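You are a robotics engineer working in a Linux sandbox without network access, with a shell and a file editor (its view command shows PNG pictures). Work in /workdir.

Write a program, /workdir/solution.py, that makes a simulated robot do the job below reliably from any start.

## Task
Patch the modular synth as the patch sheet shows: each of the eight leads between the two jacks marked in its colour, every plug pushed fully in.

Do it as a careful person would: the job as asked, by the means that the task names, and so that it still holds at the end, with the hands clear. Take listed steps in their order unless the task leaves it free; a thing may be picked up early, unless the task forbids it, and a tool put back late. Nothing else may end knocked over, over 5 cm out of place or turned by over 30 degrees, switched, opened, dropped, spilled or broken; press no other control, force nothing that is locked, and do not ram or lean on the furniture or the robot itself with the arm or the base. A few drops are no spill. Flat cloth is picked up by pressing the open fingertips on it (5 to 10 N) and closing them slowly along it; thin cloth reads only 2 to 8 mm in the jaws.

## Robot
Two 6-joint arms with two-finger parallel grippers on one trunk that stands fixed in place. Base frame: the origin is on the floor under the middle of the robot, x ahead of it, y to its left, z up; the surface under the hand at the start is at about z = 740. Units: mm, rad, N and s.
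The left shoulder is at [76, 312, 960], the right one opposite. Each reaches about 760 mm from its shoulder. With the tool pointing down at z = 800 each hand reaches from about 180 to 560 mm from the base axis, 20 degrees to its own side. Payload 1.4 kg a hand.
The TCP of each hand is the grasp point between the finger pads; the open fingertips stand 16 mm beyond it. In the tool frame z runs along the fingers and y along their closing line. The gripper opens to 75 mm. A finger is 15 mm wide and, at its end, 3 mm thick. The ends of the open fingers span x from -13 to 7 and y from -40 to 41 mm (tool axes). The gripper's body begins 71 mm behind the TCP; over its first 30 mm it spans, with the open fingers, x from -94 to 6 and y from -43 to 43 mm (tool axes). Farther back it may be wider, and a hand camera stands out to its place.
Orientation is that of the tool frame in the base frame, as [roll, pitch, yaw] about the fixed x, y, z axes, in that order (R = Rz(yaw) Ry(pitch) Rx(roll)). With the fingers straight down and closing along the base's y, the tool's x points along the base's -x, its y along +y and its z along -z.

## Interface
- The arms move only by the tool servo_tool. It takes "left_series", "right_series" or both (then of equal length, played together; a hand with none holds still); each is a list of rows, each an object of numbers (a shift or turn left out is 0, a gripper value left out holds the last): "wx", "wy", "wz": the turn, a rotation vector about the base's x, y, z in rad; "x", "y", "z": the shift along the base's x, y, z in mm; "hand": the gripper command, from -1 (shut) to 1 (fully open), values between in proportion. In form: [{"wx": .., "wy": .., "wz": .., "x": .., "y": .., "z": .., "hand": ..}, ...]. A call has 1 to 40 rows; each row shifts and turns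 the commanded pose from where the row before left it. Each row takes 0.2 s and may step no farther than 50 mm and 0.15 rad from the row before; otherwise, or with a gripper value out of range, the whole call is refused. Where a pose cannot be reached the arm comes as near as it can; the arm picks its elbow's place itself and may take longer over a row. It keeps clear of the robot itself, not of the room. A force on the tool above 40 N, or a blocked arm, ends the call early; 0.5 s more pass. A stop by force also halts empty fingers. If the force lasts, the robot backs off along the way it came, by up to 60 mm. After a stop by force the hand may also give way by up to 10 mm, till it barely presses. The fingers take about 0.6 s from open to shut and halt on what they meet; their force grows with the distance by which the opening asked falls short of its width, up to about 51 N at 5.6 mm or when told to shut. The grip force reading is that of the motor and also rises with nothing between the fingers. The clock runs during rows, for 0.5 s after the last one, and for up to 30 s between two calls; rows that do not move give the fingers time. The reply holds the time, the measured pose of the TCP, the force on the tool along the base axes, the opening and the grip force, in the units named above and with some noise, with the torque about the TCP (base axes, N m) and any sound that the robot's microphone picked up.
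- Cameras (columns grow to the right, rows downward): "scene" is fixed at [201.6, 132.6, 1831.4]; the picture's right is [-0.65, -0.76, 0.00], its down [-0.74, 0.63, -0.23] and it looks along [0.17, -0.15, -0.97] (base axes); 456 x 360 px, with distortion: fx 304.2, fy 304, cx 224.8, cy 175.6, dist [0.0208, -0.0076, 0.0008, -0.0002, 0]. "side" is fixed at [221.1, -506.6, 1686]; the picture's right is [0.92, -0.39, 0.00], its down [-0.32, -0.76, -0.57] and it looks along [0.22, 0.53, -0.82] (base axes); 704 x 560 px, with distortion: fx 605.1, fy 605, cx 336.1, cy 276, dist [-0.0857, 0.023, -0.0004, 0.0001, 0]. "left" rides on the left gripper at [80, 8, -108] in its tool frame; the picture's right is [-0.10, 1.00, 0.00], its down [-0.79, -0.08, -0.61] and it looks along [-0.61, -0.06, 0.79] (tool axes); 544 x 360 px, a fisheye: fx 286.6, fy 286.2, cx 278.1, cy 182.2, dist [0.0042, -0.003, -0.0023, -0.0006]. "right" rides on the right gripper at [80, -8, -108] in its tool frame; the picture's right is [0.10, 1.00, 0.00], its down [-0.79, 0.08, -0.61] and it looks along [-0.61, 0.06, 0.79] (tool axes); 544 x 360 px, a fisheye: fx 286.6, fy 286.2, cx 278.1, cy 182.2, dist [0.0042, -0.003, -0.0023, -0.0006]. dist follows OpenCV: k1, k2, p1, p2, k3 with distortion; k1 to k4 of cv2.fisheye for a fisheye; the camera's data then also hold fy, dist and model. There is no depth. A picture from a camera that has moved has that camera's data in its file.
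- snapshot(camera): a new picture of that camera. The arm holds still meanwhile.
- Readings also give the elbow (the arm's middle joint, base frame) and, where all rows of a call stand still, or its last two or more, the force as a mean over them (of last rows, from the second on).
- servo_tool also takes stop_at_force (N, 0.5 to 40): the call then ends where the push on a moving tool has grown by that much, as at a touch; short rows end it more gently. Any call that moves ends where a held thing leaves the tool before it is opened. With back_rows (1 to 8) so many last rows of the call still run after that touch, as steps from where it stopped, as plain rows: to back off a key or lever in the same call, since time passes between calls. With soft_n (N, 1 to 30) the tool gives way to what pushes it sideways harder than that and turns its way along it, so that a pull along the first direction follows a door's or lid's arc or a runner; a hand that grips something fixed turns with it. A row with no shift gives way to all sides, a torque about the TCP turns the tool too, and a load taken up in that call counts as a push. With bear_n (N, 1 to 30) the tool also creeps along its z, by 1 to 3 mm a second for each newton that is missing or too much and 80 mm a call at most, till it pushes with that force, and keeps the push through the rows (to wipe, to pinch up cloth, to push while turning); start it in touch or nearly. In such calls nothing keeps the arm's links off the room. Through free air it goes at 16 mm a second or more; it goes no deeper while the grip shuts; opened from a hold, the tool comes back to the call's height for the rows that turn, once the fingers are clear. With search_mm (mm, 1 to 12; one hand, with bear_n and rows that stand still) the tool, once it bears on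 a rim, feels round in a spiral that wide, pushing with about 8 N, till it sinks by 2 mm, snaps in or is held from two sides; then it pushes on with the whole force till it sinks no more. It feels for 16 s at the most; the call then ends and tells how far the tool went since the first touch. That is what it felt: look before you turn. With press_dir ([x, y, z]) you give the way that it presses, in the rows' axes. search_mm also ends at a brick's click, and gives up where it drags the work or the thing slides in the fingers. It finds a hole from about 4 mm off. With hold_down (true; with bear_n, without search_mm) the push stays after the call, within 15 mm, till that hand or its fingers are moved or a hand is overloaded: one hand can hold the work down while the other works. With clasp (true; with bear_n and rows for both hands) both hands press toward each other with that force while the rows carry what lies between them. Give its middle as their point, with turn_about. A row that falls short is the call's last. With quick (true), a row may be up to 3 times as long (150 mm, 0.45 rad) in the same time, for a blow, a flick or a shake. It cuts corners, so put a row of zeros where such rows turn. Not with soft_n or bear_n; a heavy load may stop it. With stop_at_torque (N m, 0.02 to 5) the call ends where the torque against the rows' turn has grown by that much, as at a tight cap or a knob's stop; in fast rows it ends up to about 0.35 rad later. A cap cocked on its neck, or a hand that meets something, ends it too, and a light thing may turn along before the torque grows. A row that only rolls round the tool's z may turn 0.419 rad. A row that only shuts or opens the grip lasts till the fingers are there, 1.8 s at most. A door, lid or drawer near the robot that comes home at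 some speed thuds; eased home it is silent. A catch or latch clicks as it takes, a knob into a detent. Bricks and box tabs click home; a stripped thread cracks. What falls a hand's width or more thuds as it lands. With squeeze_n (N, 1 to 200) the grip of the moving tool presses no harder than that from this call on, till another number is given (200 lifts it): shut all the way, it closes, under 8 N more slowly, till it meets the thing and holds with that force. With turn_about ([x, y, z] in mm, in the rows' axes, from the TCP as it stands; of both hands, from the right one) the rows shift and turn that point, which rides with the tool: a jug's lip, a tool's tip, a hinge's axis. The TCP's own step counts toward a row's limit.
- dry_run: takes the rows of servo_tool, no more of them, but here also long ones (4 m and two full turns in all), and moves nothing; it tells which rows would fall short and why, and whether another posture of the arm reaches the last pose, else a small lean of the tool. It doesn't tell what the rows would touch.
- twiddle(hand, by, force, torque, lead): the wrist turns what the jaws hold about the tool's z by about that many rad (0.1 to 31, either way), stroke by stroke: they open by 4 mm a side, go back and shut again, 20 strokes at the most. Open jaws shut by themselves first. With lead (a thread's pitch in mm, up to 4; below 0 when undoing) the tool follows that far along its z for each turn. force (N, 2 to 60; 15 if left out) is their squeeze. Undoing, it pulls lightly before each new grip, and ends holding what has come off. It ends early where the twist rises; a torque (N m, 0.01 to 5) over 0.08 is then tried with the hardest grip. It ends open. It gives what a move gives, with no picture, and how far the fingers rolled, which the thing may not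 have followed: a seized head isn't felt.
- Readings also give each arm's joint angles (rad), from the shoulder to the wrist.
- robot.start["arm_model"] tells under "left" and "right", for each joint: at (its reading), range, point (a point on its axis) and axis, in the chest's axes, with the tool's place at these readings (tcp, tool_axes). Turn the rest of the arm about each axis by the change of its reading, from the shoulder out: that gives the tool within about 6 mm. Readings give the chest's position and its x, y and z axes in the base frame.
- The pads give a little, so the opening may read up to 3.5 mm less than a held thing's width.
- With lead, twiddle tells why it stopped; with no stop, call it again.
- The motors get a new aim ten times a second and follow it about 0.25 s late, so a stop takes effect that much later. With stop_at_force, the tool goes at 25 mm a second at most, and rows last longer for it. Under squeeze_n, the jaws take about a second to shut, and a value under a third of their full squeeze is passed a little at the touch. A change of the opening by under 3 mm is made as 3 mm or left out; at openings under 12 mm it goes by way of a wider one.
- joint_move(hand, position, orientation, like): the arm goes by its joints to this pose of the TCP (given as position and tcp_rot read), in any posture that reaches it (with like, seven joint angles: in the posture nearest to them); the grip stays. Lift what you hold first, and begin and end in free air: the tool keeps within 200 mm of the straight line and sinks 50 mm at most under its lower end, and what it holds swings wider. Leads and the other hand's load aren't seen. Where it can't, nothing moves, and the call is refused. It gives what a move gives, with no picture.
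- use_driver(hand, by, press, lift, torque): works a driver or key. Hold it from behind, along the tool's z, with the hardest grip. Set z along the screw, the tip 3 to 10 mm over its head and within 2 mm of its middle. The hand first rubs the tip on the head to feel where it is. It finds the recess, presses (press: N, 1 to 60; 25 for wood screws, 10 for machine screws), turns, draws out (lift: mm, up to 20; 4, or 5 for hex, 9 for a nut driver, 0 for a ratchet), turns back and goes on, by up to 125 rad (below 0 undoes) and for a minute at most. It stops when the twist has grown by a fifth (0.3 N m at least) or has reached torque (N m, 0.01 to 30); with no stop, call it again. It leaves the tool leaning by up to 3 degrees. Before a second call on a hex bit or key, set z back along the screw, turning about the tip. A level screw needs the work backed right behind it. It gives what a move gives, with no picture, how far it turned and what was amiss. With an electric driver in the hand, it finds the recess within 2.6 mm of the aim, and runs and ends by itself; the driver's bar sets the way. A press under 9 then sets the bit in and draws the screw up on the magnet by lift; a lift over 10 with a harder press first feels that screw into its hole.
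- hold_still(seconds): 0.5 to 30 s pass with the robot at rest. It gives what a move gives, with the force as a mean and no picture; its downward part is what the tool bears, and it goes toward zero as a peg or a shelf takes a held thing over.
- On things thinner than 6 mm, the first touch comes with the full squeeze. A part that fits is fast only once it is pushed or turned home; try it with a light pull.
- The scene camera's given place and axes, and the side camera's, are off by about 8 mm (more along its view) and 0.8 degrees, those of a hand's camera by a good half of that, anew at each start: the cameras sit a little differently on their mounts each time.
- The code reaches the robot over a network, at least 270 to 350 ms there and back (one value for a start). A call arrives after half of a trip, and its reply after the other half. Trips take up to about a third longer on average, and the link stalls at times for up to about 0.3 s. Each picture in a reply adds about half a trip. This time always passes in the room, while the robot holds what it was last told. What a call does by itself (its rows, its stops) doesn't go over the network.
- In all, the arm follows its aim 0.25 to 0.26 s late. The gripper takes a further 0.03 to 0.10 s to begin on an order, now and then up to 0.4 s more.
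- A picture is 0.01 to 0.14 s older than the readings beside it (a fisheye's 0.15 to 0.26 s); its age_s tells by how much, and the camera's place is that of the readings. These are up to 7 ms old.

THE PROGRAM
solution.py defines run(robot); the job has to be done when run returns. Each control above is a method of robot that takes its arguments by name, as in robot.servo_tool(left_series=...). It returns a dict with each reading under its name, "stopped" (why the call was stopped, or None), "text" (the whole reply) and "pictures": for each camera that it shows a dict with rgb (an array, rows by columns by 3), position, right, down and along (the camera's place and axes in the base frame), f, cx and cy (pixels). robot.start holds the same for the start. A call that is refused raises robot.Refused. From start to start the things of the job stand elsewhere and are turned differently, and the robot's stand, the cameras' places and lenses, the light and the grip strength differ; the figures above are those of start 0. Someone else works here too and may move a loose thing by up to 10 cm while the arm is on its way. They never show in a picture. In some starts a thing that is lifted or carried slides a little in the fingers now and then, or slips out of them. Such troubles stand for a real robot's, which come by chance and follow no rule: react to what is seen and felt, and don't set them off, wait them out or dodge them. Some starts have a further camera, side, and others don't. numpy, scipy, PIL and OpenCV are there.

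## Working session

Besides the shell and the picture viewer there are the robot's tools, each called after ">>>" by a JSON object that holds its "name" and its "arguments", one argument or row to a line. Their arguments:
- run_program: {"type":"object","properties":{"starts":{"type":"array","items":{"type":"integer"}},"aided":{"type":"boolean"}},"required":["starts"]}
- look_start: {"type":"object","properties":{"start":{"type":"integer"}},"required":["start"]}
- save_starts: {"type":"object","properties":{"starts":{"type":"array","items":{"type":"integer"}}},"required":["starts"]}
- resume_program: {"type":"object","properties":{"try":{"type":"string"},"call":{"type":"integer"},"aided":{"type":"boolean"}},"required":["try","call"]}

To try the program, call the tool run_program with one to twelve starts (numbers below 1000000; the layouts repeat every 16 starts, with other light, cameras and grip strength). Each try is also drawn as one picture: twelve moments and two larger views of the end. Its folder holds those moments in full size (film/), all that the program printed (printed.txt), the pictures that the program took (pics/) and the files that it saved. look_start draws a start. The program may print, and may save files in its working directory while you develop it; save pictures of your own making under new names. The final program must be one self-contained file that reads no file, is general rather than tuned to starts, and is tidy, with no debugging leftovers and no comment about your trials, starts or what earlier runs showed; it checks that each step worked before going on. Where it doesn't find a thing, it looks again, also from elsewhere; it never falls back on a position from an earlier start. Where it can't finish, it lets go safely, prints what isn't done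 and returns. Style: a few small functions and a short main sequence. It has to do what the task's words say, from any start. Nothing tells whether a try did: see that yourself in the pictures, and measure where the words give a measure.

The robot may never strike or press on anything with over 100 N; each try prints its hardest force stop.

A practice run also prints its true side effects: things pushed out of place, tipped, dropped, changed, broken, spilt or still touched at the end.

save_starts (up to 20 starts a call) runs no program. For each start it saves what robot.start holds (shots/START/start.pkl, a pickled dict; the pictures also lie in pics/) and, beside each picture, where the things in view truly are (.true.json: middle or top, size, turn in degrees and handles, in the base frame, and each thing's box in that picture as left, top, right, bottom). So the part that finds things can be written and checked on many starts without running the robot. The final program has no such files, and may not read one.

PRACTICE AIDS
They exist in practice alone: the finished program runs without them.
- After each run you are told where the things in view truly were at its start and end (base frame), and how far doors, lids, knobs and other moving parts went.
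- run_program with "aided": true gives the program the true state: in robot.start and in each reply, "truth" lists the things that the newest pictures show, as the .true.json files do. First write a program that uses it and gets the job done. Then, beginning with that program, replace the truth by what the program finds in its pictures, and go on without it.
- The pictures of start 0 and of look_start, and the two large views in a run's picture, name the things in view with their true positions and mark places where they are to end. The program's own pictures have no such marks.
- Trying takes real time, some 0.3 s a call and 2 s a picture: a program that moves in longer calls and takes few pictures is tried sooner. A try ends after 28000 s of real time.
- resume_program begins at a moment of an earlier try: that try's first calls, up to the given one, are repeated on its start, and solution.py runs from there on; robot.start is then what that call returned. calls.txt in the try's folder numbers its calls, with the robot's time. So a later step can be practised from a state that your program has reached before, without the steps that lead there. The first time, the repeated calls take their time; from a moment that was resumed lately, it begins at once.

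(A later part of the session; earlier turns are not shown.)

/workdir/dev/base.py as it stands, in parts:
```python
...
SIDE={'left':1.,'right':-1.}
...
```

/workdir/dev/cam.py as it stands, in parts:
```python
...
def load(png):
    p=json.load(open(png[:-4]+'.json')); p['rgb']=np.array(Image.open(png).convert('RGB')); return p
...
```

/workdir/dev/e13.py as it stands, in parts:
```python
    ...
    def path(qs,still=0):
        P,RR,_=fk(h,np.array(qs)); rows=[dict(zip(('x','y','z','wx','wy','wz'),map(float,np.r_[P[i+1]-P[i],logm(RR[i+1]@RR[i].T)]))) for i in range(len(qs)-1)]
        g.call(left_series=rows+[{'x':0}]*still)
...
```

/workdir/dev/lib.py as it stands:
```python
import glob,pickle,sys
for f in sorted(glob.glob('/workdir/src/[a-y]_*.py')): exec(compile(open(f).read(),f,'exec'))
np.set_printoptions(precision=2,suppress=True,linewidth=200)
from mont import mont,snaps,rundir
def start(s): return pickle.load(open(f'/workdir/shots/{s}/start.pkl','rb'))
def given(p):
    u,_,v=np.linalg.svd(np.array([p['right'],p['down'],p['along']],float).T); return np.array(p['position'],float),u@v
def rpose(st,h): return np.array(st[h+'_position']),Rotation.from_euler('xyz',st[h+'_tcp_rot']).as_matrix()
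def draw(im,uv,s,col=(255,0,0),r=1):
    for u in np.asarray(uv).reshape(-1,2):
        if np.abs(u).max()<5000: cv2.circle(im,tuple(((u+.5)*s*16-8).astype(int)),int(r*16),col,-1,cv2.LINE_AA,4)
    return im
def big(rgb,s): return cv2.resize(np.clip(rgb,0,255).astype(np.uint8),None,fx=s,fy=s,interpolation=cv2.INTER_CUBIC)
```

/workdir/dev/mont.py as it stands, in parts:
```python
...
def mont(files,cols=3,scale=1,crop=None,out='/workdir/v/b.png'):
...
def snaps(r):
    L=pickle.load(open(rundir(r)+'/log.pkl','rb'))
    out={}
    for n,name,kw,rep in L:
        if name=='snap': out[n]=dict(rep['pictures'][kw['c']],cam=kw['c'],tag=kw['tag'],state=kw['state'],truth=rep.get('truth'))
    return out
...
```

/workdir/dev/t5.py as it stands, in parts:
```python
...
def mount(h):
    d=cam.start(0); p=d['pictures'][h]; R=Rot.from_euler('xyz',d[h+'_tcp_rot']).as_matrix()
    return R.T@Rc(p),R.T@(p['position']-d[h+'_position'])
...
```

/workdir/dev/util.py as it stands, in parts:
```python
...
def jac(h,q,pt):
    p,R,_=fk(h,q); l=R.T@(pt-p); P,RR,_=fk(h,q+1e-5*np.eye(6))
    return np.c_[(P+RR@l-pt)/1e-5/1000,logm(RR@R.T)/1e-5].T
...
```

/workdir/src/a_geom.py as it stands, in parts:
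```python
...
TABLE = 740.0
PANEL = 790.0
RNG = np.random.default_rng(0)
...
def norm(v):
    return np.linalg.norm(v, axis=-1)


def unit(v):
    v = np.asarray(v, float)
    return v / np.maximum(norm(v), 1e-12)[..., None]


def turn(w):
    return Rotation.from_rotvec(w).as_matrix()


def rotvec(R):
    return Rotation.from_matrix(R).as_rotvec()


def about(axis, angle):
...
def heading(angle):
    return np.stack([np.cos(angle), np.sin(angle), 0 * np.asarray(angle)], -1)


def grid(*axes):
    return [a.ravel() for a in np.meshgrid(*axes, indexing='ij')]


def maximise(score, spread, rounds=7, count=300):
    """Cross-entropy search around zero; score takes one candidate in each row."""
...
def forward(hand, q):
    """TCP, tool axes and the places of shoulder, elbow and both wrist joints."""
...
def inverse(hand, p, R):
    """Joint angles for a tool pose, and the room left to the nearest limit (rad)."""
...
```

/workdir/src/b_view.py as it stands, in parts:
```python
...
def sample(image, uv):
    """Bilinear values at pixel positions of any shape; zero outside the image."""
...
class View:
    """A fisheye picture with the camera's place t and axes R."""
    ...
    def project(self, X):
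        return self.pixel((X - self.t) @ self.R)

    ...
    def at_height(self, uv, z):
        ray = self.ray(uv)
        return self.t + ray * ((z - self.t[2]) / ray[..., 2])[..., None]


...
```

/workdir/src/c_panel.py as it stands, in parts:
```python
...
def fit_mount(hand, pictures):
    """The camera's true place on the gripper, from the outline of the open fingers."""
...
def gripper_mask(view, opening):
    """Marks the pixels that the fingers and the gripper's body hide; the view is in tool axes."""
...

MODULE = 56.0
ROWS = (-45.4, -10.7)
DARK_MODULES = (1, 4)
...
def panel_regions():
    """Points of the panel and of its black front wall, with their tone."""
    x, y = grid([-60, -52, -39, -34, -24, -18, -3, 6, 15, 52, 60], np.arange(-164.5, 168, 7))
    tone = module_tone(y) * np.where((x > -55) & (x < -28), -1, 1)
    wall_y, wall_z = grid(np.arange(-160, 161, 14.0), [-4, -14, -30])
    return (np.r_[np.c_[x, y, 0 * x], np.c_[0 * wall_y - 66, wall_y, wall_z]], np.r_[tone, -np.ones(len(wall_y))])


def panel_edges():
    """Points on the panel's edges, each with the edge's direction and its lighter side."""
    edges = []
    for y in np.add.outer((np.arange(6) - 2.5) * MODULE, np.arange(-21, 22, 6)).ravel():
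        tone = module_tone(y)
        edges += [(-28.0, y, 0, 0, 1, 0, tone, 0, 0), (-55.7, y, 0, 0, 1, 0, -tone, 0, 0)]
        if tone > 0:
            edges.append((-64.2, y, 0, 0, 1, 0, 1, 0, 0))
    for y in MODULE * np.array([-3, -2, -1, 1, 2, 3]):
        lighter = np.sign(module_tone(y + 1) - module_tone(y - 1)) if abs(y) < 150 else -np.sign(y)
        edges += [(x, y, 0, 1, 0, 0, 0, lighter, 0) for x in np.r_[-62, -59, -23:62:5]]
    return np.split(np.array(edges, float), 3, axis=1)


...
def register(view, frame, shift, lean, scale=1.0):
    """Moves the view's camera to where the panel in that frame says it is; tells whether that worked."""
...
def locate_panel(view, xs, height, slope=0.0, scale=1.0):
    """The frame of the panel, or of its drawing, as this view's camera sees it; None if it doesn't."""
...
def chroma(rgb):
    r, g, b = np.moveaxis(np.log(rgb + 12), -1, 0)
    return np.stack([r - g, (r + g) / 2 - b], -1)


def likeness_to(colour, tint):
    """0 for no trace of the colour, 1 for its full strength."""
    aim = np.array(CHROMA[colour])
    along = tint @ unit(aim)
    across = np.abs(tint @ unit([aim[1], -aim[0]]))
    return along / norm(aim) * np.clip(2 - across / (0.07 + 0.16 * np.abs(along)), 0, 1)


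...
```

View /workdir/v/b.png

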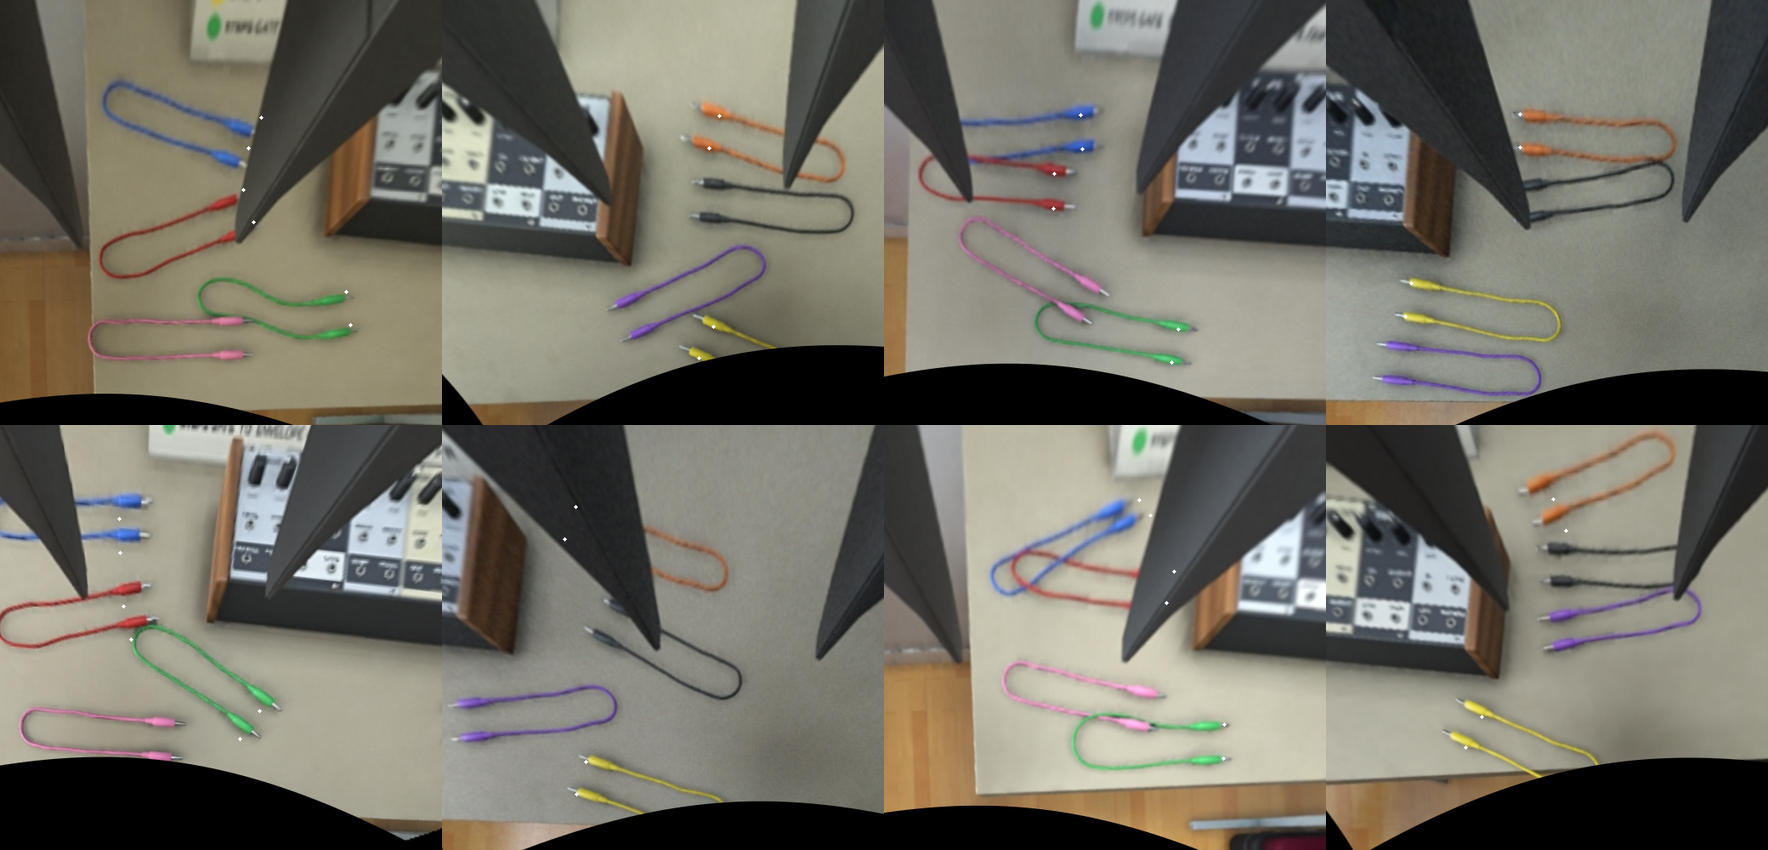

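```bash
cd /workdir; cat > src/d_plugs.py <<'E'

# ---------------------------------------------------------------- plugs in pictures

PIN = 14.0
MIDDLE = 24.0
UNKNOWN = 0.3


def colour_map(view, colour, synth):
    """How much each pixel looks like that lead; UNKNOWN where the background could not tell."""
    rgb = cv2.GaussianBlur(view.rgb, (0, 0), 0.6)
    if colour == 'black':
        light = rgb.mean(2)
        around = cv2.morphologyEx(light, cv2.MORPH_CLOSE, np.ones((27, 27)))
        like = np.clip((0.85 - light / (around + 1)) / 0.45, 0, 1) * (norm(chroma(rgb) - view.white) < 0.25)
    else:
        like = np.clip(1.4 * likeness_to(colour, chroma(rgb) - view.white) - 0.25, 0, 1)
    known = view.clear.copy()
    spans = {'black': [(-182, 182)], 'orange': [(-180, -166), (166, 180)]}
    for span in spans.get(colour, []):
        faces = np.stack(grid(np.linspace(-67, 67, 30), np.linspace(*span, 60), np.linspace(-48, 3, 12)), 1)
        hidden = np.zeros_like(known)
        uv = view.project(synth[0] + faces @ synth[1].T).astype(int)
        uv = uv[(uv >= 0).all(1) & (uv < known.shape[::-1]).all(1)]
        hidden[uv[:, 1], uv[:, 0]] = 1
        known *= 1 - cv2.morphologyEx(hidden, cv2.MORPH_CLOSE, np.ones((15, 15)))
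    return ((like - UNKNOWN) * known).astype(np.float32)


def plug_pattern():
    """Points around a plug's outline: length from the tip, offset to the side, weight, shift with the view."""
    parts = [([16, 20, 24, 28, 32], [-3.6, 3.6], 0.8, 0), ([15.2], [-3, 0, 3], 0.3, 1), ([39, 44, 50], [0], 0.3, 0),
             ([16, 20, 24, 28, 32], [-6.5, 6.5], -0.6, 0), ([12.6], [-3.2, 3.2], -0.3, 1),
             ([4, 9], [0], -0.2, 1), ([40, 45], [-5.2, 5.2], -0.3, -1)]
    return np.array([(s, t, w / len(ss) / len(ts), k) for ss, ts, w, k in parts for s in ss for t in ts]).T / [
        [1], [1], [1.4], [1]]


PATTERN = plug_pattern()


def plug_score(sights, middle, axis):
    """How well plugs with these middles and axes (toward the tip) fit the (view, colour map) pairs; at most 1."""
    length, aside, weight, shift = PATTERN
    total = 0
    for view, image in sights:
        ray = unit(middle - view.t)
        across = np.cross(axis, ray)
        bulge = 4 * np.abs((axis * ray).sum(-1)) / np.maximum(norm(across), 0.3)
        ahead = MIDDLE - length + shift * bulge[..., None]
        X = middle[..., None, :] + ahead[..., None] * axis[..., None, :] + aside[:, None] * unit(across)[..., None, :]
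        total = total + sample(image, view.project(X)) @ weight
    return total / len(sights)


def resting_height(axis):
    """Height of a plug's middle while the plug touches the table."""
    return TABLE + np.maximum(5 + 10 * np.abs(axis[..., 2]), 1.7 - 22.3 * axis[..., 2])


def refine_plug(sights, middle, axis, shift=2.0, lean=0.15):
    """The best fit near a guess. One view leaves the plug's height and slope as they are."""
    free = np.array([1, 1, len(sights) > 1])
    swing = [1, 1, 1] if len(sights) > 1 else [0, 0, 1]

    def plugs(x):
        return middle + free * x[..., :3], turn(swing * x[..., 3:]) @ axis

    best, value = maximise(lambda x: plug_score(sights, *plugs(x)), [shift] * 3 + [lean] * 3, 6, 120)
    return (*plugs(best), value)


def find_plugs(sights, allowed, heights=(TABLE + 5,), slopes=(0,)):
    """Plugs as (middle, axis, score), the best first; allowed tells where a middle may be."""
    view, image = sights[0]
    rows, columns = np.nonzero(cv2.blur(image, (3, 3)) > 0.25)
    middles = np.concatenate([view.at_height(np.c_[columns, rows], z) for z in heights])
    middles = middles[allowed(middles)]
    if len(middles) == 0:
        return []
    thick = sum(sample(cv2.GaussianBlur(m, (0, 0), 2.5), v.project(middles)) for v, m in sights)
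    middles = middles[np.argsort(-thick)[:4000]]
    middles = middles[np.sort(np.unique(middles // 2.5, axis=0, return_index=True)[1])[:500]]
    axes = np.concatenate([np.cos(s) * heading(np.linspace(0, 2 * np.pi, int(1 + 24 * np.cos(s)), False))
                           - np.sin(s) * UP for s in np.radians(slopes)])
    scores = np.stack([plug_score(sights, middles, axis + 0 * middles) for axis in axes], 1)
    plugs = []
    for _ in range(4):
        i, j = np.unravel_index(scores.argmax(), scores.shape)
        plug = refine_plug(sights, middles[i], axes[j])
        scores[norm(middles - plug[0]) < 11] = scores[i] = -1
        if plug[2] > 0.45 and all(norm(plug[0] - other[0]) > 9 for other in plugs):
            plugs.append(plug)
    return sorted(plugs, key=lambda plug: -plug[2])[:2]
E
cd dev; cat > t18.py <<'E'
from lib import *
import time
D=pickle.load(open('V15.pkl','rb')); RES={}
def white(v,frame):
    X,tone=panel_regions(); X=X[(tone>0)&(np.abs(X[:,1]+28)>28)]; uv=v.project(frame[0]+X@frame[1].T); ok=sample(v.clear,uv)>.99
    return np.median(chroma(sample(v.rgb,uv[ok])),0)
def table(v,frame):
    x,y=grid(np.arange(350,450,5.),np.arange(-250,250,5.)); uv=v.project(np.c_[x,y,0*x+740]); ok=sample(v.clear,uv)>.99
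    return np.median(chroma(sample(v.rgb,uv[ok])),0)
ims=[]
for s in range(1,9):
    frame,W=D[s]; V={}
    for n in W: p,t,R,clear,met=W[n]; v=View(p,t,R); v.clear=clear; V[n]=v
    for ns,n0 in(((2,4,10),6),((13,15,21),17)):
        w=white(V[n0],frame); print(s,'white',w,'table',table(V[ns[0]],frame)-w)
        for n in ns:
            v=V[n]; v.white=w; line=''; im=big(v.rgb,2)
            for c in COLOURS:
                t0=time.time(); m=colour_map(v,c,frame)
                P=find_plugs([(v,m)],lambda X:(X[:,0]>270)&(X[:,0]<760)&(np.abs(X[:,1])<600)&(norm(X-v.t)<480)&((np.abs(X[:,1]-frame[0][1])>200)|(X[:,0]<frame[0][0]-60)))
                RES[s,n,c]=P
                if P: line+=f' {c[:3]}:'+','.join(f'{p[2]:.2f}' for p in P)
                for mid,ax,sc in P: draw(im,v.project(mid+np.outer([24,10,-10],ax)),2,(0,255,255),1.5)
            print('  ',n,line,round(time.time()-t0,2))
            if s in(1,4,8) and n in(2,13,15): ims.append(im[:480,200:900])
pickle.dump(RES,open('P15.pkl','wb')); mont(ims,3,.85)
E
python t18.py
```

```text
1 white [-0.03  0.02] table [0.08 0.21]
   2  red:0.68,0.50 gre:0.65,0.63 blu:0.64,0.56 pin:0.96,0.91 0.01
   4  red:0.86,0.84 blu:0.78,0.75 0.03
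   10  red:0.46 gre:0.87,0.84 pin:1.00,1.00 bla:0.65,0.47 0.04
1 white [-0.07 -0.07] table [0.07 0.18]
   13  ora:0.65,0.63 yel:0.78,0.58 pur:0.85,0.81 bla:0.73,0.73 0.05
   15  ora:0.76,0.73 bla:0.71 0.04
   21  ora:0.72,0.69 pur:0.96,0.93 bla:0.73,0.72 0.06
2 white [-0.08 -0.06] table [0.08 0.2 ]
   2  red:0.80,0.80 gre:0.84,0.81 blu:0.70,0.66 pin:0.99,0.97 0.03
   4  red:0.64 blu:0.81,0.76 0.03
   10  red:0.91,0.86 gre:0.97,0.60 blu:0.75 pin:1.00,1.00 bla:0.49 0.04
2 white [-0.07 -0.08] table [0.07 0.19]
   13  ora:0.66,0.66 yel:0.77,0.77 pur:0.83,0.81 bla:0.76,0.74 0.05
   15  ora:0.78,0.74 bla:0.77,0.56 0.05
   21  ora:0.74,0.62 yel:0.89,0.52 pur:0.93,0.93 bla:0.78,0.73 0.06
3 white [-0.07 -0.12] table [0.08 0.2 ]
   2  red:0.73,0.68 gre:0.79,0.77 blu:0.63,0.58 pin:0.97,0.96 0.03
   4  red:0.82,0.49 blu:0.76,0.73 0.03
   10  red:0.78,0.76 yel:0.71,0.68 gre:0.96,0.59 blu:0.65,0.54 pur:0.77,0.47 pin:0.99,0.99 0.03
3 white [-0.09 -0.13] table [0.07 0.18]
   13  ora:0.63,0.63 yel:0.65,0.64 pur:0.72,0.70 bla:0.71,0.62 0.05
   15  ora:0.74,0.72 bla:0.79,0.76 0.05
   21  ora:0.48,0.48 yel:0.84,0.83 pur:0.90,0.89 bla:0.55,0.54 0.05
4 white [-0.06 -0.09] table [0.08 0.2 ]
   2  red:0.83,0.80 gre:0.88,0.85 blu:0.66,0.56 pur:0.70,0.69 pin:1.00,0.58 0.03
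   4  blu:0.81,0.79 bla:0.45 0.03
   10  red:0.83,0.83 gre:0.92,0.92 blu:0.66,0.62 pur:0.81,0.80 pin:0.98,0.49 bla:0.78,0.45 0.04
4 white [-0.07 -0.12] table [0.08 0.17]
   13  yel:0.69,0.69 pur:0.61,0.59 bla:0.59,0.47 0.04
   15  ora:0.65,0.62 bla:0.65,0.56 0.04
   21  ora:0.64,0.46 yel:0.91,0.54 pur:0.78,0.75 bla:0.72,0.62 0.05
5 white [-0.07 -0.08] table [0.08 0.2 ]
   2  red:0.87,0.84 gre:0.71,0.64 blu:0.69,0.69 pin:0.98,0.95 0.03
   4  blu:0.83,0.81 0.03
   10  red:0.99,0.97 ora:0.50 gre:0.71,0.66 blu:0.62,0.46 pin:1.00,1.00 bla:0.55,0.49 0.04
5 white [-0.1  -0.13] table [0.07 0.17]
   13  yel:0.82,0.79 pur:0.77,0.74 bla:0.64,0.54 0.05
   15  ora:0.64,0.60 bla:0.74,0.68 0.05
   21  yel:0.88,0.52 pur:0.97,0.97 bla:0.56,0.49 0.05
6 white [-0.08 -0.12] table [0.08 0.19]
   2  gre:0.56,0.52 pin:0.96,0.93 bla:0.46 0.03
   4  red:0.76,0.72 gre:0.71,0.48 0.03
   10  red:0.49 yel:0.55 gre:0.75,0.63 pin:1.00,1.00 bla:0.51 0.03
6 white [-0.09 -0.13] table [0.08 0.18]
   13  yel:0.73,0.71 pur:0.83,0.78 bla:0.74,0.71 0.05
   15  ora:0.70,0.67 bla:0.74,0.72 0.05
   21  yel:0.89,0.87 pur:0.94,0.90 bla:0.74,0.69 0.06
7 white [-0.05 -0.09] table [0.08 0.2 ]
   2  red:0.46 gre:0.58,0.47 pin:0.97,0.96 0.01
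   4  red:0.82,0.77 gre:0.67,0.50 blu:0.59,0.52 0.03
   10  gre:0.67,0.54 pin:0.66,0.49 bla:0.57,0.50 0.04
7 white [-0.09 -0.13] table [0.07 0.17]
   13  ora:0.61,0.57 yel:0.78,0.76 pur:0.77,0.75 bla:0.67,0.66 0.04
   15  ora:0.72,0.67 bla:0.71,0.53 0.05
   21  ora:0.73,0.65 yel:0.56 pur:0.96,0.92 bla:0.75,0.65 0.06
8 white [-0.06 -0.07] table [0.07 0.18]
   2  gre:0.70,0.67 blu:0.53,0.53 pin:0.87,0.85 bla:0.47 0.03
   4  red:0.76,0.70 blu:0.63,0.58 0.03
   10  yel:0.62,0.50 gre:0.91,0.86 pin:0.99,0.99 bla:0.55 0.04
8 white [-0.06 -0.07] table [0.07 0.16]
   13  ora:0.61 yel:0.66,0.64 pur:0.77,0.72 bla:0.71,0.70 0.05
   15  ora:0.70,0.65 bla:0.73,0.71 0.05
   21  ora:0.47 yel:0.87,0.87 pur:0.87,0.79 bla:0.72,0.71 0.06
```

View /workdir/v/b.png

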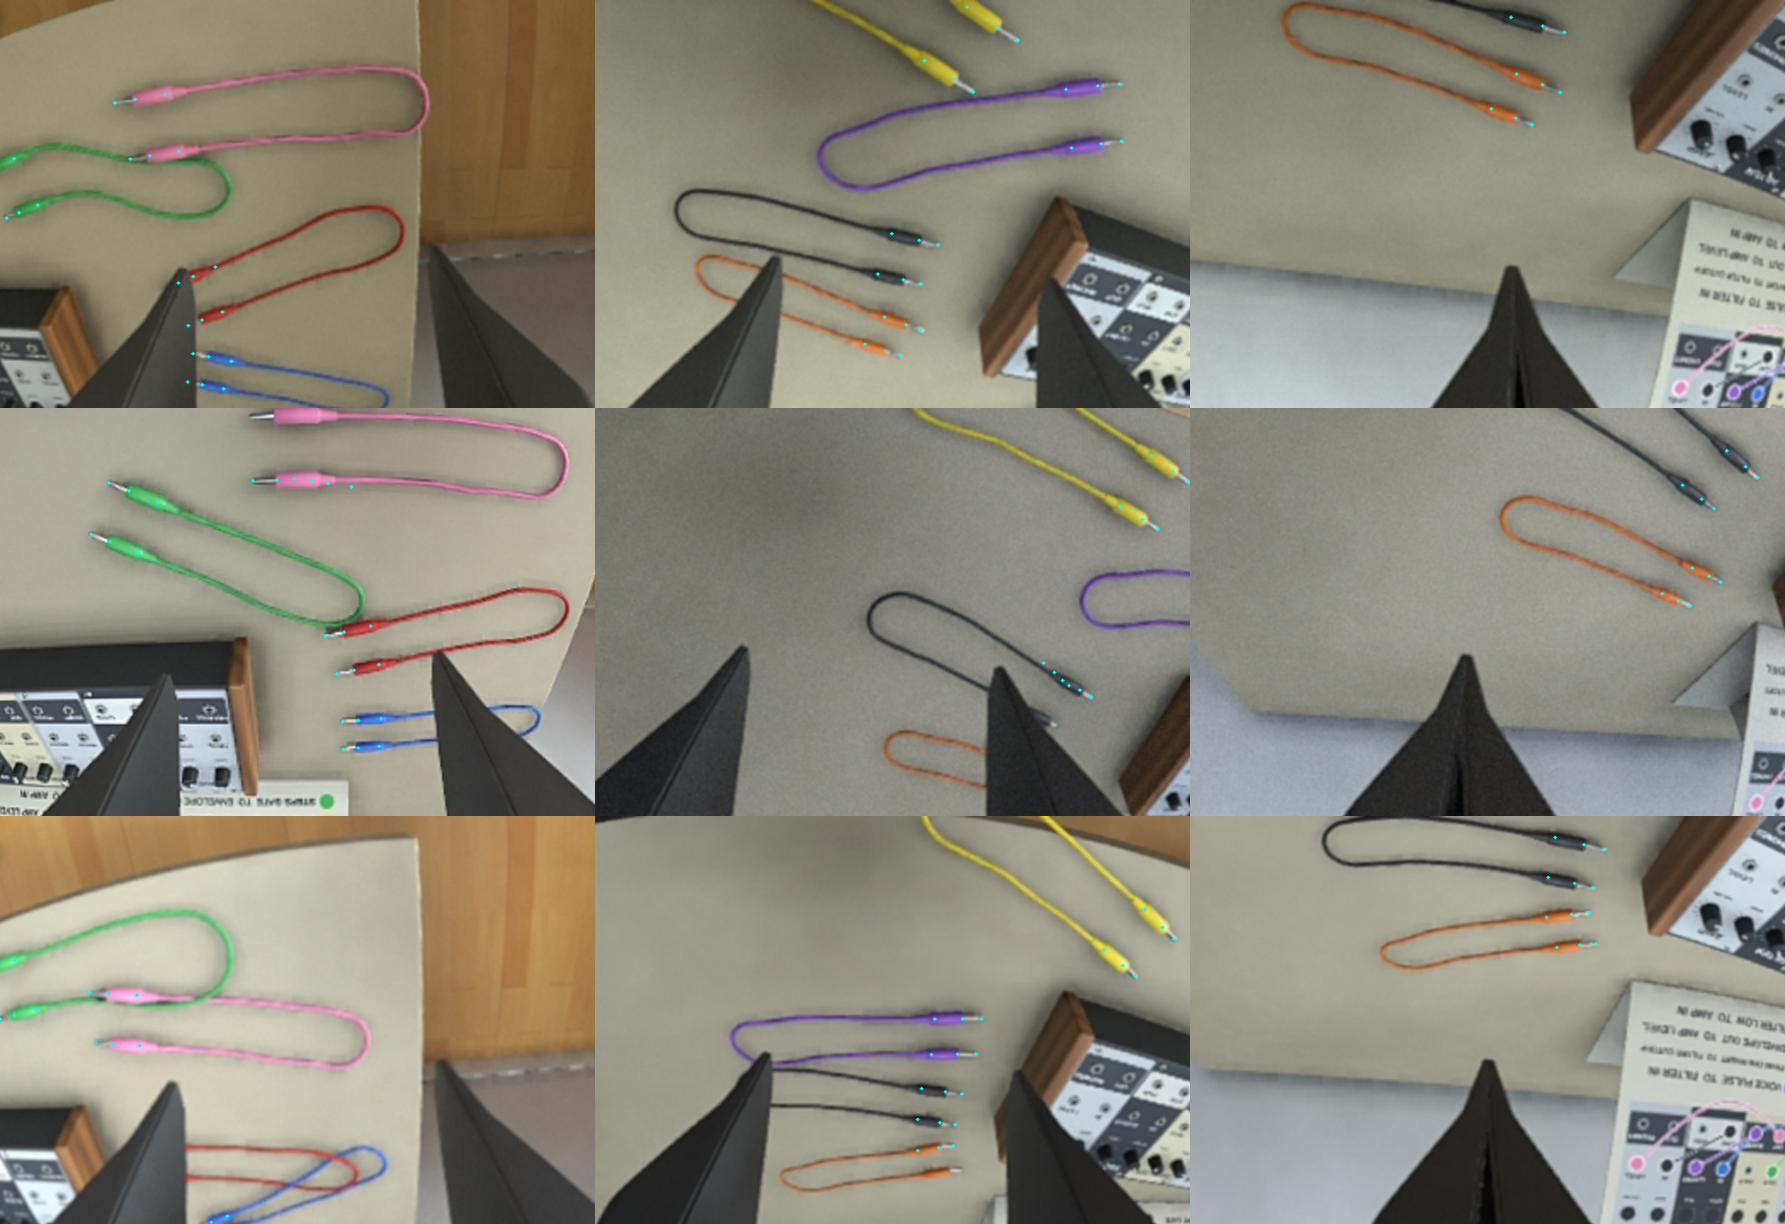

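```bash
cd /workdir/dev; cat > t19.py <<'E'
from lib import *
from scipy.optimize import least_squares
D=pickle.load(open('V15.pkl','rb')); RES=pickle.load(open('P15.pkl','rb')); TF={}
for s in range(1,9):
    frame,W=D[s]; T={}
    for n in W:
        for th in W[n][0]['truth']:
            if 'plug' in th['name']: T.setdefault(th['name'].split()[0],set()).add(tuple(th['centre']))
    A,B,N=[],[],[]
    for n in(2,10,13,21):
        for c in T:
            P=[p for p in RES[s,n,c] if p[2]>.6]
            if len(P)==2 and len(T[c])==2:
                A+=sorted([p[0]+p[1] for p in P],key=lambda p:p[0]); B+=sorted(T[c]); N+=[n,n]
    A,B=np.array(A),np.array(B); c=frame[0]
    f=least_squares(lambda x:((A-c)@about(2,x[2]).T+c+[x[0],x[1],0]-B)[:,:2].ravel(),np.zeros(3),loss='soft_l1'); x=f.x
    TF[s]=(c+[x[0],x[1],0],about(2,x[2])@frame[1])
    print(s,'gauge',x[:2],np.degrees(x[2]).round(1),'rms',np.sqrt((f.fun**2).mean()).round(1),'true',TF[s][0])
    st=start(s); mount={h:fit_mount(h,[st['pictures'][h],W[n][0]]) for h,n in(('left',2),('right',13))}
    for n in (2,6,10,13,17,21):
        p,t,R,_,met=W[n]; h=p['cam']; G=about(2,x[2]); t=G@(t-c)+c+[x[0],x[1],0]; R=G@R; Rt=R@mount[h][1].T; pt=t-Rt@mount[h][0]; P,Q=rpose(p['state'],h)
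        if s<5 or n in(6,17): print('    ',n,'tcp err',pt-P,'rot',np.degrees(rotvec(Rt@Q.T)),'dq',np.degrees(inverse(h,pt,Rt)[0]-inverse(h,P,Q)[0]))
pickle.dump(TF,open('TF.pkl','wb'))
E
python t19.py
```

```text
1 gauge [  3.12 -13.81] -1.7 rms 3.8 true [539.9  -61.59 790.  ]
     2 tcp err [-1.61  2.31 -0.23] rot [-0.65  5.1   0.47] dq [-0.52  4.49 -5.3   5.95 -0.17 -0.04]
     6 tcp err [-2.42 12.65 -5.02] rot [2.7  4.42 0.68] dq [-1.13  3.41 -5.    6.73  0.34 -0.6 ]
     10 tcp err [-0.27  8.6  -3.96] rot [1.47 5.   0.39] dq [-1.23  4.33 -5.26  6.13 -0.01 -0.84]
     13 tcp err [ 0.74 -7.92  4.48] rot [-0.52 -0.96  2.78] dq [-0.94 -0.79 -0.08 -0.11 -0.11 -3.74]
     17 tcp err [-2.56 -1.39  5.16] rot [-1.01 -1.39  2.59] dq [ 0.43 -1.63  1.52 -0.78  0.53 -2.6 ]
     21 tcp err [-0.36 -4.2   3.05] rot [-0.69 -1.12  2.72] dq [-0.08 -1.33  1.18 -0.8   0.4  -2.95]
2 gauge [-11.3   0.7] 0.8 rms 5.3 true [549.79  -3.89 790.  ]
     2 tcp err [0.43 3.16 4.8 ] rot [ 1.03 -2.98  2.27] dq [-0.26 -2.8   2.29 -2.55  1.06  1.86]
     6 tcp err [-3.34 -8.17  7.83] rot [-1.12 -3.04  2.43] dq [ 1.48 -3.02  3.51 -3.55  1.92  3.43]
     10 tcp err [-2.35 -4.13  5.86] rot [-0.09 -2.83  2.23] dq [ 1.02 -2.97  2.9  -2.53  1.39  3.03]
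     13 tcp err [ 0.49 -9.91  4.69] rot [ 0.52 -0.8  -2.24] dq [-2.07 -0.52 -0.46  0.24 -0.57  0.25]
     17 tcp err [-3.24 -6.4   4.28] rot [ 0.86 -0.43 -2.13] dq [-0.7  -2.16  2.43 -0.99  0.01  1.55]
     21 tcp err [-0.78 -9.48  3.56] rot [ 0.54 -0.59 -2.23] dq [-1.63 -1.55  1.37 -0.52 -0.24  0.66]
3 gauge [-0.58  9.23] 0.7 rms 3.9 true [541.59  41.98 790.  ]
     2 tcp err [1.94 7.06 1.79] rot [-1.06 -0.38  3.  ] dq [-1.87  0.27 -0.76  0.21 -0.94  1.27]
     6 tcp err [-3.13  3.3   3.48] rot [-1.43  0.27  2.72] dq [-0.62 -1.46  1.52 -0.38 -0.49  2.48]
     10 tcp err [-0.92  4.97  2.36] rot [-0.93 -0.05  2.98] dq [-1.21 -0.91  0.74 -0.08 -0.54  1.9 ]
     13 tcp err [ 0.2  -3.17  2.98] rot [0.18 1.6  2.81] dq [-0.35  1.47 -2.45  2.64 -0.42 -3.13]
     17 tcp err [-0.86 -4.85  1.1 ] rot [-2.05  1.03  2.63] dq [-0.11  1.   -2.11  2.81  0.28 -3.05]
     21 tcp err [-0.05 -5.31  0.56] rot [-1.08  1.63  2.65] dq [-0.41  1.21 -1.91  2.49  0.06 -3.12]
4 gauge [-10.22  12.23] 2.1 rms 3.1 true [571.37 102.61 790.  ]
     2 tcp err [0.38 3.55 7.43] rot [-0.71 -3.83  1.68] dq [-1.23 -3.51  2.52 -2.76 -1.01  0.63]
     6 tcp err [-4.52 -9.9   9.12] rot [-2.79 -3.21  1.18] dq [ 1.12 -3.98  4.91 -4.98  0.02  2.53]
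     10 tcp err [-2.38 -5.56  5.83] rot [-1.95 -3.62  1.59] dq [ 0.54 -3.99  4.39 -4.38 -0.33  2.26]
     13 tcp err [ 0.76 -9.93  1.04] rot [ 1.28  2.85 -0.09] dq [-2.09  3.13 -4.05  3.93 -1.17 -1.88]
     17 tcp err [ -2.7  -14.88  -0.59] rot [-0.83  2.71 -0.05] dq [-1.79  0.66 -1.4   3.52 -1.01 -1.47]
     21 tcp err [  0.17 -13.99  -1.59] rot [-0.15  2.74 -0.26] dq [-2.37  1.74 -2.12  3.04 -0.9  -1.99]
5 gauge [-0.98 -4.21] -0.1 rms 2.7 true [544.     9.77 790.  ]
     6 tcp err [-1.75 -2.16  1.23] rot [ 1.42 -0.28  1.38] dq [ 0.97  0.25 -0.73  0.95  2.18  1.65]
     17 tcp err [-2.56 -6.69  4.58] rot [-2.27 -1.5   1.56] dq [ 0.33 -1.73  1.73 -0.44  2.   -2.2 ]
6 gauge [-2.04  0.09] 0.0 rms 2.2 true [543.27 -47.06 790.  ]
     6 tcp err [-2.46  6.25  3.48] rot [ 0.21 -0.74  0.75] dq [-0.35 -1.8   2.08 -0.84  0.63  0.17]
     17 tcp err [-2.8  -1.23  2.64] rot [1.29 0.8  1.56] dq [-0.67 -0.63  0.33  0.44 -2.25 -1.47]
7 gauge [5.73 3.25] -0.3 rms 1.2 true [520.74 -13.1  790.  ]
     6 tcp err [-0.64 12.65 -0.53] rot [ 2.59  1.51 -2.26] dq [-0.92  0.93 -1.75  3.18  0.38 -3.57]
     17 tcp err [ 0.96 -0.39  3.65] rot [-2.68 -0.58  4.27] dq [ 0.71  0.62 -1.86  1.74  1.1  -4.3 ]
8 gauge [ -5.29 -17.89] -2.2 rms 3.6 true [544.46 -46.55 790.  ]
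     6 tcp err [-2.78  9.87 -2.38] rot [ 2.34  2.72 -2.  ] dq [-0.73  1.82 -2.88  4.44 -0.1  -2.87]
     17 tcp err [-4.92  6.24  9.88] rot [ 1.31 -3.73 -0.03] dq [ 1.25 -4.28  5.12 -4.72  1.    0.95]
```

```bash
cd /workdir/dev; cat > t20.py <<'E'
from lib import *
from scipy.optimize import least_squares
D=pickle.load(open('V15.pkl','rb')); RES=pickle.load(open('P15.pkl','rb')); TF={}
for s in range(1,9):
    frame,W=D[s]; T={}
    for n in W:
        for th in W[n][0]['truth']:
            if 'plug' in th['name']: T.setdefault(th['name'].split()[0],set()).add(tuple(th['centre']))
    A,B,N=[],[],[]
    for n in(2,4,10,13,15,21):
        for c in T:
            P=[p for p in RES[s,n,c] if p[2]>.6]
            if len(P)==2 and len(T[c])==2 and W[n][4]>0:
                A+=sorted([p[0]+p[1] for p in P],key=lambda p:p[0]); B+=sorted(T[c]); N+=[n,n]
    A,B,N=np.array(A),np.array(B),np.array(N); c=frame[0]
    f=least_squares(lambda x:((1+x[3])*(A-c)@about(2,x[2]).T+c+[x[0],x[1],0]-B)[:,:2].ravel(),np.zeros(4),loss='soft_l1'); x=f.x
    print(s,'gauge',x[:2],np.degrees(x[2]).round(1),'scale',x[3].round(4),'rms',np.sqrt((f.fun**2).mean()).round(1),{int(n):f.fun.reshape(-1,2)[N==n].mean(0).round(1).tolist() for n in set(N)})
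E
python t20.py; python - <<'E'
import sys; sys.path.insert(0,'/workdir/dev')
from lib import *
for s in (0,1,2,3,7):
    st=start(s)
    for h in SIDE:
        p=st['pictures'][h]; t,R=given(p); P,Q=rpose(st,h); print(s,h,p['f'],p['fy'],p['cx'],p['cy'],p['dist'],Q.T@(t-P))
E
```

```text
1 gauge [  2.83 -13.91] -1.6 scale -0.0217 rms 1.7 {2: [1.7, 1.9], 4: [-2.1, -0.2], 10: [2.4, 0.1], 13: [-0.3, -1.2], 15: [2.3, -1.8], 21: [-1.5, 1.8]}
2 gauge [-11.68   5.41] 0.8 scale -0.0213 rms 2.1 {2: [1.0, 1.3], 4: [-0.0, 1.7], 10: [-0.5, -0.9], 13: [1.5, -0.5], 15: [1.0, -0.7], 21: [-2.6, -1.5]}
3 gauge [-1.75  8.06] 0.6 scale -0.02 rms 2.0 {2: [1.7, 1.8], 4: [-0.2, 3.0], 10: [-0.3, 0.9], 13: [-0.6, -1.8], 15: [-0.8, -0.9], 21: [1.2, -1.1]}
4 gauge [-11.84  16.57] 2.1 scale -0.0188 rms 2.0 {2: [1.0, 1.5], 4: [-0.5, 0.7], 10: [-0.8, 0.2], 13: [2.2, -1.0], 15: [-3.2, -4.3]}
5 gauge [-2.55 -1.54] -0.3 scale -0.0153 rms 1.0 {2: [0.2, -0.3], 10: [-0.2, 0.4], 4: [-0.1, 0.4], 13: [0.1, -0.7]}
6 gauge [-2.97 -1.38] -0.1 scale -0.0176 rms 1.5 {4: [-0.8, 3.6], 10: [0.6, -0.5], 13: [1.3, -1.3], 15: [-1.3, -0.5], 21: [0.4, 0.8]}
7 gauge [ 6.03 -2.42] -0.2 scale -0.0222 rms 2.5 {21: [-2.5, 0.3], 4: [-0.0, 0.6], 13: [6.4, -0.0], 15: [-0.1, -1.1]}
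8 gauge [ -8.4  -18.25] -2.3 scale -0.0248 rms 2.0 {2: [0.9, 1.6], 4: [-5.2, 0.7], 10: [1.5, -0.4], 13: [0.2, -3.0], 15: [-0.9, 0.1], 21: [0.2, -0.6]}
0 left 286.6 286.2 278.1 182.2 [ 0. -0. -0. -0.] [  79.88    7.82 -108.14]
0 right 286.6 286.2 278.1 182.2 [ 0. -0. -0. -0.] [  79.68   -7.04 -108.09]
1 left 286.6 286.2 278.1 182.2 [ 0. -0. -0. -0.] [  79.88    7.92 -108.34]
1 right 286.6 286.2 278.1 182.2 [ 0. -0. -0. -0.] [  80.11   -6.86 -108.05]
2 left 286.6 286.2 278.1 182.2 [ 0. -0. -0. -0.] [  79.86    7.97 -108.17]
2 right 286.6 286.2 278.1 182.2 [ 0. -0. -0. -0.] [  78.67   -7.58 -107.93]
3 left 286.6 286.2 278.1 182.2 [ 0. -0. -0. -0.] [  79.61    8.04 -108.19]
3 right 286.6 286.2 278.1 182.2 [ 0. -0. -0. -0.] [  79.91   -8.8  -108.15]
7 left 286.6 286.2 278.1 182.2 [ 0. -0. -0. -0.] [  79.78    7.64 -108.43]
7 right 286.6 286.2 278.1 182.2 [ 0. -0. -0. -0.] [  80.47   -6.98 -108.05]
```

```bash
cd /workdir/dev; cat > t21.py <<'E'
from lib import *
from scipy.optimize import least_squares
D=pickle.load(open('V15.pkl','rb')); RES=pickle.load(open('P15.pkl','rb')); rows=[]; cams=[]
for s in range(1,9):
    frame,W=D[s]; T={}; st=start(s); mount={h:fit_mount(h,[st['pictures'][h],W[n][0]]) for h,n in(('left',2),('right',13))}
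    for n in W:
        for th in W[n][0]['truth']:
            if 'plug' in th['name']: T.setdefault(th['name'].split()[0],set()).add(tuple(th['centre']))
    for n in(2,4,10,13,15,21):
        for c in T:
            P=[p for p in RES[s,n,c] if p[2]>.6]
            if len(P)==2 and len(T[c])==2 and W[n][4]>120:
                for a,b in zip(sorted([p[0]+p[1] for p in P],key=lambda p:p[0]),sorted(T[c])): rows.append(np.r_[s-1,W[n][1]-frame[0],unit(a-W[n][1]),frame[0],b])
    for n in W:
        p,t,R,_,met=W[n]; h=p['cam']
        if met>120: cams.append(np.r_[s-1,t-frame[0],R@mount[h][1].T@mount[h][0],frame[0],rpose(p['state'],h)[0],n])
rows=np.array(rows); cams=np.array(cams)
def res(x,out=False):
    def world(r):
        g=x[2:].reshape(8,3)[r[:,0].astype(int)]; G=about(2,g[:,2]); return r[:,7:10]+np.c_[g[:,:2],0*g[:,0]+x[1]]+(1+x[0])*(G@r[:,1:4,None])[...,0],(G@r[:,4:7,None])[...,0]
    t,d=world(rows); X=t+d*((745-t[:,2])/d[:,2])[:,None]
    t2,d2=world(cams); e=t2-d2-cams[:,10:13]
    return e if out else (X-rows[:,10:13])[:,:2].ravel()
f=least_squares(res,np.zeros(26),loss='soft_l1',x_scale='jac'); print(f.x[:2],f.x[0]*100,np.median(np.abs(f.fun)),np.sqrt(np.diag(np.linalg.inv(f.jac.T@f.jac)))[:2]*[100,1])
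e=res(f.x,True)
for n in sorted(set(cams[:,-1])): m=cams[:,-1]==n; print(n,m.sum(),e[m].mean(0),e[m].std(0))
E
python t21.py
```

```text
[-0.02  2.94] -1.943858238293134 0.5163122504580997 [0.07 0.29]
2.0 8 [ 0.64 -1.22  0.62] [1.93 1.82 2.47]
4.0 3 [-4.13  1.32  8.75] [0.39 0.26 3.64]
6.0 8 [-3.81  0.65  1.24] [0.85 5.62 4.58]
10.0 8 [-0.48 -0.34  1.28] [2.2  3.24 3.42]
13.0 8 [1.81 0.98 1.23] [0.81 1.1  1.69]
15.0 3 [-3.73 -1.29  7.23] [0.43 0.14 3.92]
17.0 8 [-3.35 -0.29  2.8 ] [1.48 4.32 2.94]
21.0 8 [-0.08 -0.9   2.24] [0.6  2.82 1.95]
```

```bash
cd /workdir; python - <<'E'
import re
p='src/a_geom.py'; s=open(p).read(); s=s.replace('PANEL = 790.0','PANEL = 793.0'); open(p,'w').write(s)
p='src/c_panel.py'; s=open(p).read()
s=s.replace('MODULE = 56.0','MODULE = 55.0').replace('ROWS = (-45.4, -10.7)','ROWS = (-44.6, -10.5)')
s=s.replace('grid([-60, -52, -39, -34, -24, -18, -3, 6, 15, 52, 60], np.arange(-164.5, 168, 7))','grid([-59, -51, -38, -33, -23, -18, -3, 6, 15, 51, 59], (np.arange(48) - 23.5) * MODULE / 8)')
s=s.replace('(x > -55) & (x < -28)','(x > -54) & (x < -28)').replace('np.arange(-160, 161, 14.0)','np.arange(-154, 155, 14.0)').replace('0 * wall_y - 66','0 * wall_y - 65')
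s=s.replace('(-28.0, y','(-27.5, y').replace('(-55.7, y','(-54.7, y').replace('(-64.2, y','(-63.05, y').replace('np.r_[-62, -59, -23:62:5]','np.r_[-61, -58, -23:61:5]')
open(p,'w').write(s)
E
cd dev; cat > t16.py <<'E'
from lib import *
OUT={}; E={k:[] for k in('joint','tool','base')}
for s in range(1,9):
    S=snaps(f'15:{s}'); st=start(s); mount={h:fit_mount(h,[st['pictures'][h],S[n]]) for h,n in(('left',2),('right',13))}
    def mk(p,off=np.zeros(6)):
        h=p['cam']; v=View(p,*mount[h]); v.clear=gripper_mask(v,p['state'][h+'_opening']); v.q=inverse(h,*rpose(p['state'],h))[0]; v.h=h
        P,Q,_=forward(h,v.q+off); v.t,v.R=P+Q@v.t,Q@v.R; return v
    def tool(v): R=v.R@mount[v.h][1].T; return v.t-R@mount[v.h][0],R
    fr=[locate_panel(mk(S[n]),np.arange(440,680,7.),PANEL) for n in(6,17)]
    x0=np.r_[np.mean([f[0] for f in fr],0)[:2],np.mean([rotvec(f[1])[2] for f in fr])]
    frame=(np.r_[x0[:2],PANEL],about(2,x0[2])); V={}
    for n in (2,4,6,10,13,15,17,21):
        v=mk(S[n]); ok=register(v,frame,14,.06)
        if ok and v.met>110: V[n]=v
    A=np.array([tool(V[n])[0] for n in(2,6,13,17)]); B=np.array([forward(V[n].h,V[n].q)[0] for n in(2,6,13,17)])
    a,b=A[:,:2]@[1,1j],B[:,:2]@[1,1j]; yaw=np.angle(((b-b.mean())*(a-a.mean()).conj()).sum()); G=about(2,yaw); sh=(B.mean(0)-G@A.mean(0))*[1,1,0]
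    frame=(G@frame[0]+sh,G@frame[1]); print(s,frame[0],np.degrees(rotvec(frame[1]))[2].round(1))
    for v in V.values(): v.t,v.R=G@v.t+sh,G@v.R
    for i in V:
        for j in V:
            if i!=j and V[i].h==V[j].h:
                h=V[i].h; pi,Ri=tool(V[i]); pj,Rj=tool(V[j]); Pi,Qi,_=forward(h,V[i].q); Pj,Qj,_=forward(h,V[j].q)
                for k,(p,R) in dict(joint=forward(h,V[j].q+inverse(h,pi,Ri)[0]-V[i].q)[:2],tool=(Pj+Qj@Qi.T@(pi-Pi),Qj@Qi.T@Ri),base=(Pj+pi-Pi,Qj@Qi.T@Ri)).items():
                    E[k].append(np.r_[p-pj,np.degrees(rotvec(R@Rj.T))])
    if s in(1,4,8):
        for n,v in V.items(): print('   ',n,np.degrees(inverse(v.h,*tool(v))[0]-v.q),tool(v)[0]-forward(v.h,v.q)[0])
for k in E: print(k,np.sqrt((np.array(E[k])**2).mean(0)),np.abs(E[k]).max(0))
E
python t16.py; python -c "
import pickle;print({s:f[0].round(0) for s,f in pickle.load(open('TF.pkl','rb')).items()})"
```

```text
1 [537.24 -62.64 793.  ] -7.8
    2 [ 0.72  5.2  -5.82  5.63 -0.16  0.84] [ 2.55 -4.97 -2.16]
    6 [-0.68  4.22 -6.14  7.05  0.38 -0.51] [-0.93  8.12 -5.69]
    10 [-0.52  5.4  -6.77  6.56 -0.03 -0.55] [ 3.49  2.76 -4.48]
    13 [-0.1  -0.84  0.27 -0.44  0.06 -2.57] [ 0.92 -2.76  3.26]
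    15 [-0.22 -1.82  1.12 -0.42  0.2  -2.39] [-3.38 -3.76  6.7 ]
    17 [ 0.57 -1.52  1.47 -0.85  0.74 -2.15] [-2.53 -0.39  4.64]
    21 [ 0.32 -1.09  0.76 -0.64  0.56 -2.21] [ 0.29 -1.3   3.32]
2 [546.82   1.69 793.  ] -3.4
3 [537.84  40.93 793.  ] -3.1
4 [568.03 108.68 793.  ] -3.9
    2 [-1.49 -2.95  2.11 -2.78 -1.07  0.48] [2.17 5.14 6.32]
    4 [-1.21 -4.42  4.07 -3.81 -1.14  1.09] [-3.84  4.39 12.79]
    6 [ 0.5  -4.55  5.95 -5.55 -0.16  2.09] [-4.29 -4.6   8.46]
    10 [-0.06 -4.02  4.36 -4.36 -0.42  1.84] [-1.17 -1.99  6.15]
    13 [ 0.21  3.49 -4.01  3.39 -1.01  0.31] [ 4.02  3.96 -1.16]
    17 [-0.58  1.86 -3.12  4.01 -0.59 -0.4 ] [-1.9  -4.5  -1.23]
    21 [-0.67  2.74 -3.52  3.31 -0.63 -0.39] [ 2.73 -1.97 -2.08]
5 [540.84  13.8  793.  ] 1.6
6 [539.63 -49.3  793.  ] -0.5
7 [516.43 -18.71 793.  ] -0.4
8 [541.6  -49.98 793.  ] -8.1
    2 [ 0.96  3.99 -4.72  4.26 -0.51 -1.64] [ 3.78 -5.31 -0.68]
    4 [ 0.5   3.46 -3.89  4.05 -0.58 -2.22] [ 1.55 -3.6  -7.58]
    6 [-0.06  2.82 -4.33  4.87 -0.   -2.69] [-1.28  3.46 -2.95]
    10 [ 0.09  4.73 -6.22  5.23 -0.66 -2.94] [ 5.74 -1.92 -3.12]
    13 [-0.39 -3.35  3.22 -4.03  0.29 -0.07] [ 2.42 -3.33  3.56]
    15 [-0.6  -4.29  3.87 -3.65  0.37  0.19] [-3.6  -5.06 12.75]
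    17 [ 1.18 -4.4   5.47 -4.98  1.22  1.32] [-4.92  5.18  9.17]
    21 [ 0.59 -3.78  4.27 -4.53  0.95  0.97] [-0.26  1.64  5.25]
joint [3.94 4.59 3.4  0.44 0.26 0.27] [11.19 14.    8.39  1.33  0.81  0.71]
tool [3.52 4.71 3.46 0.6  0.28 0.26] [ 8.17 13.83  9.51  1.78  0.81  0.66]
base [3.92 4.49 3.3  0.6  0.28 0.26] [ 8.14 13.09  9.19  1.78  0.81  0.66]
{1: array([540., -62., 790.]), 2: array([550.,  -4., 790.]), 3: array([542.,  42., 790.]), 4: array([571., 103., 790.]), 5: array([544.,  10., 790.]), 6: array([543., -47., 790.]), 7: array([521., -13., 790.]), 8: array([544., -47., 790.])}
```

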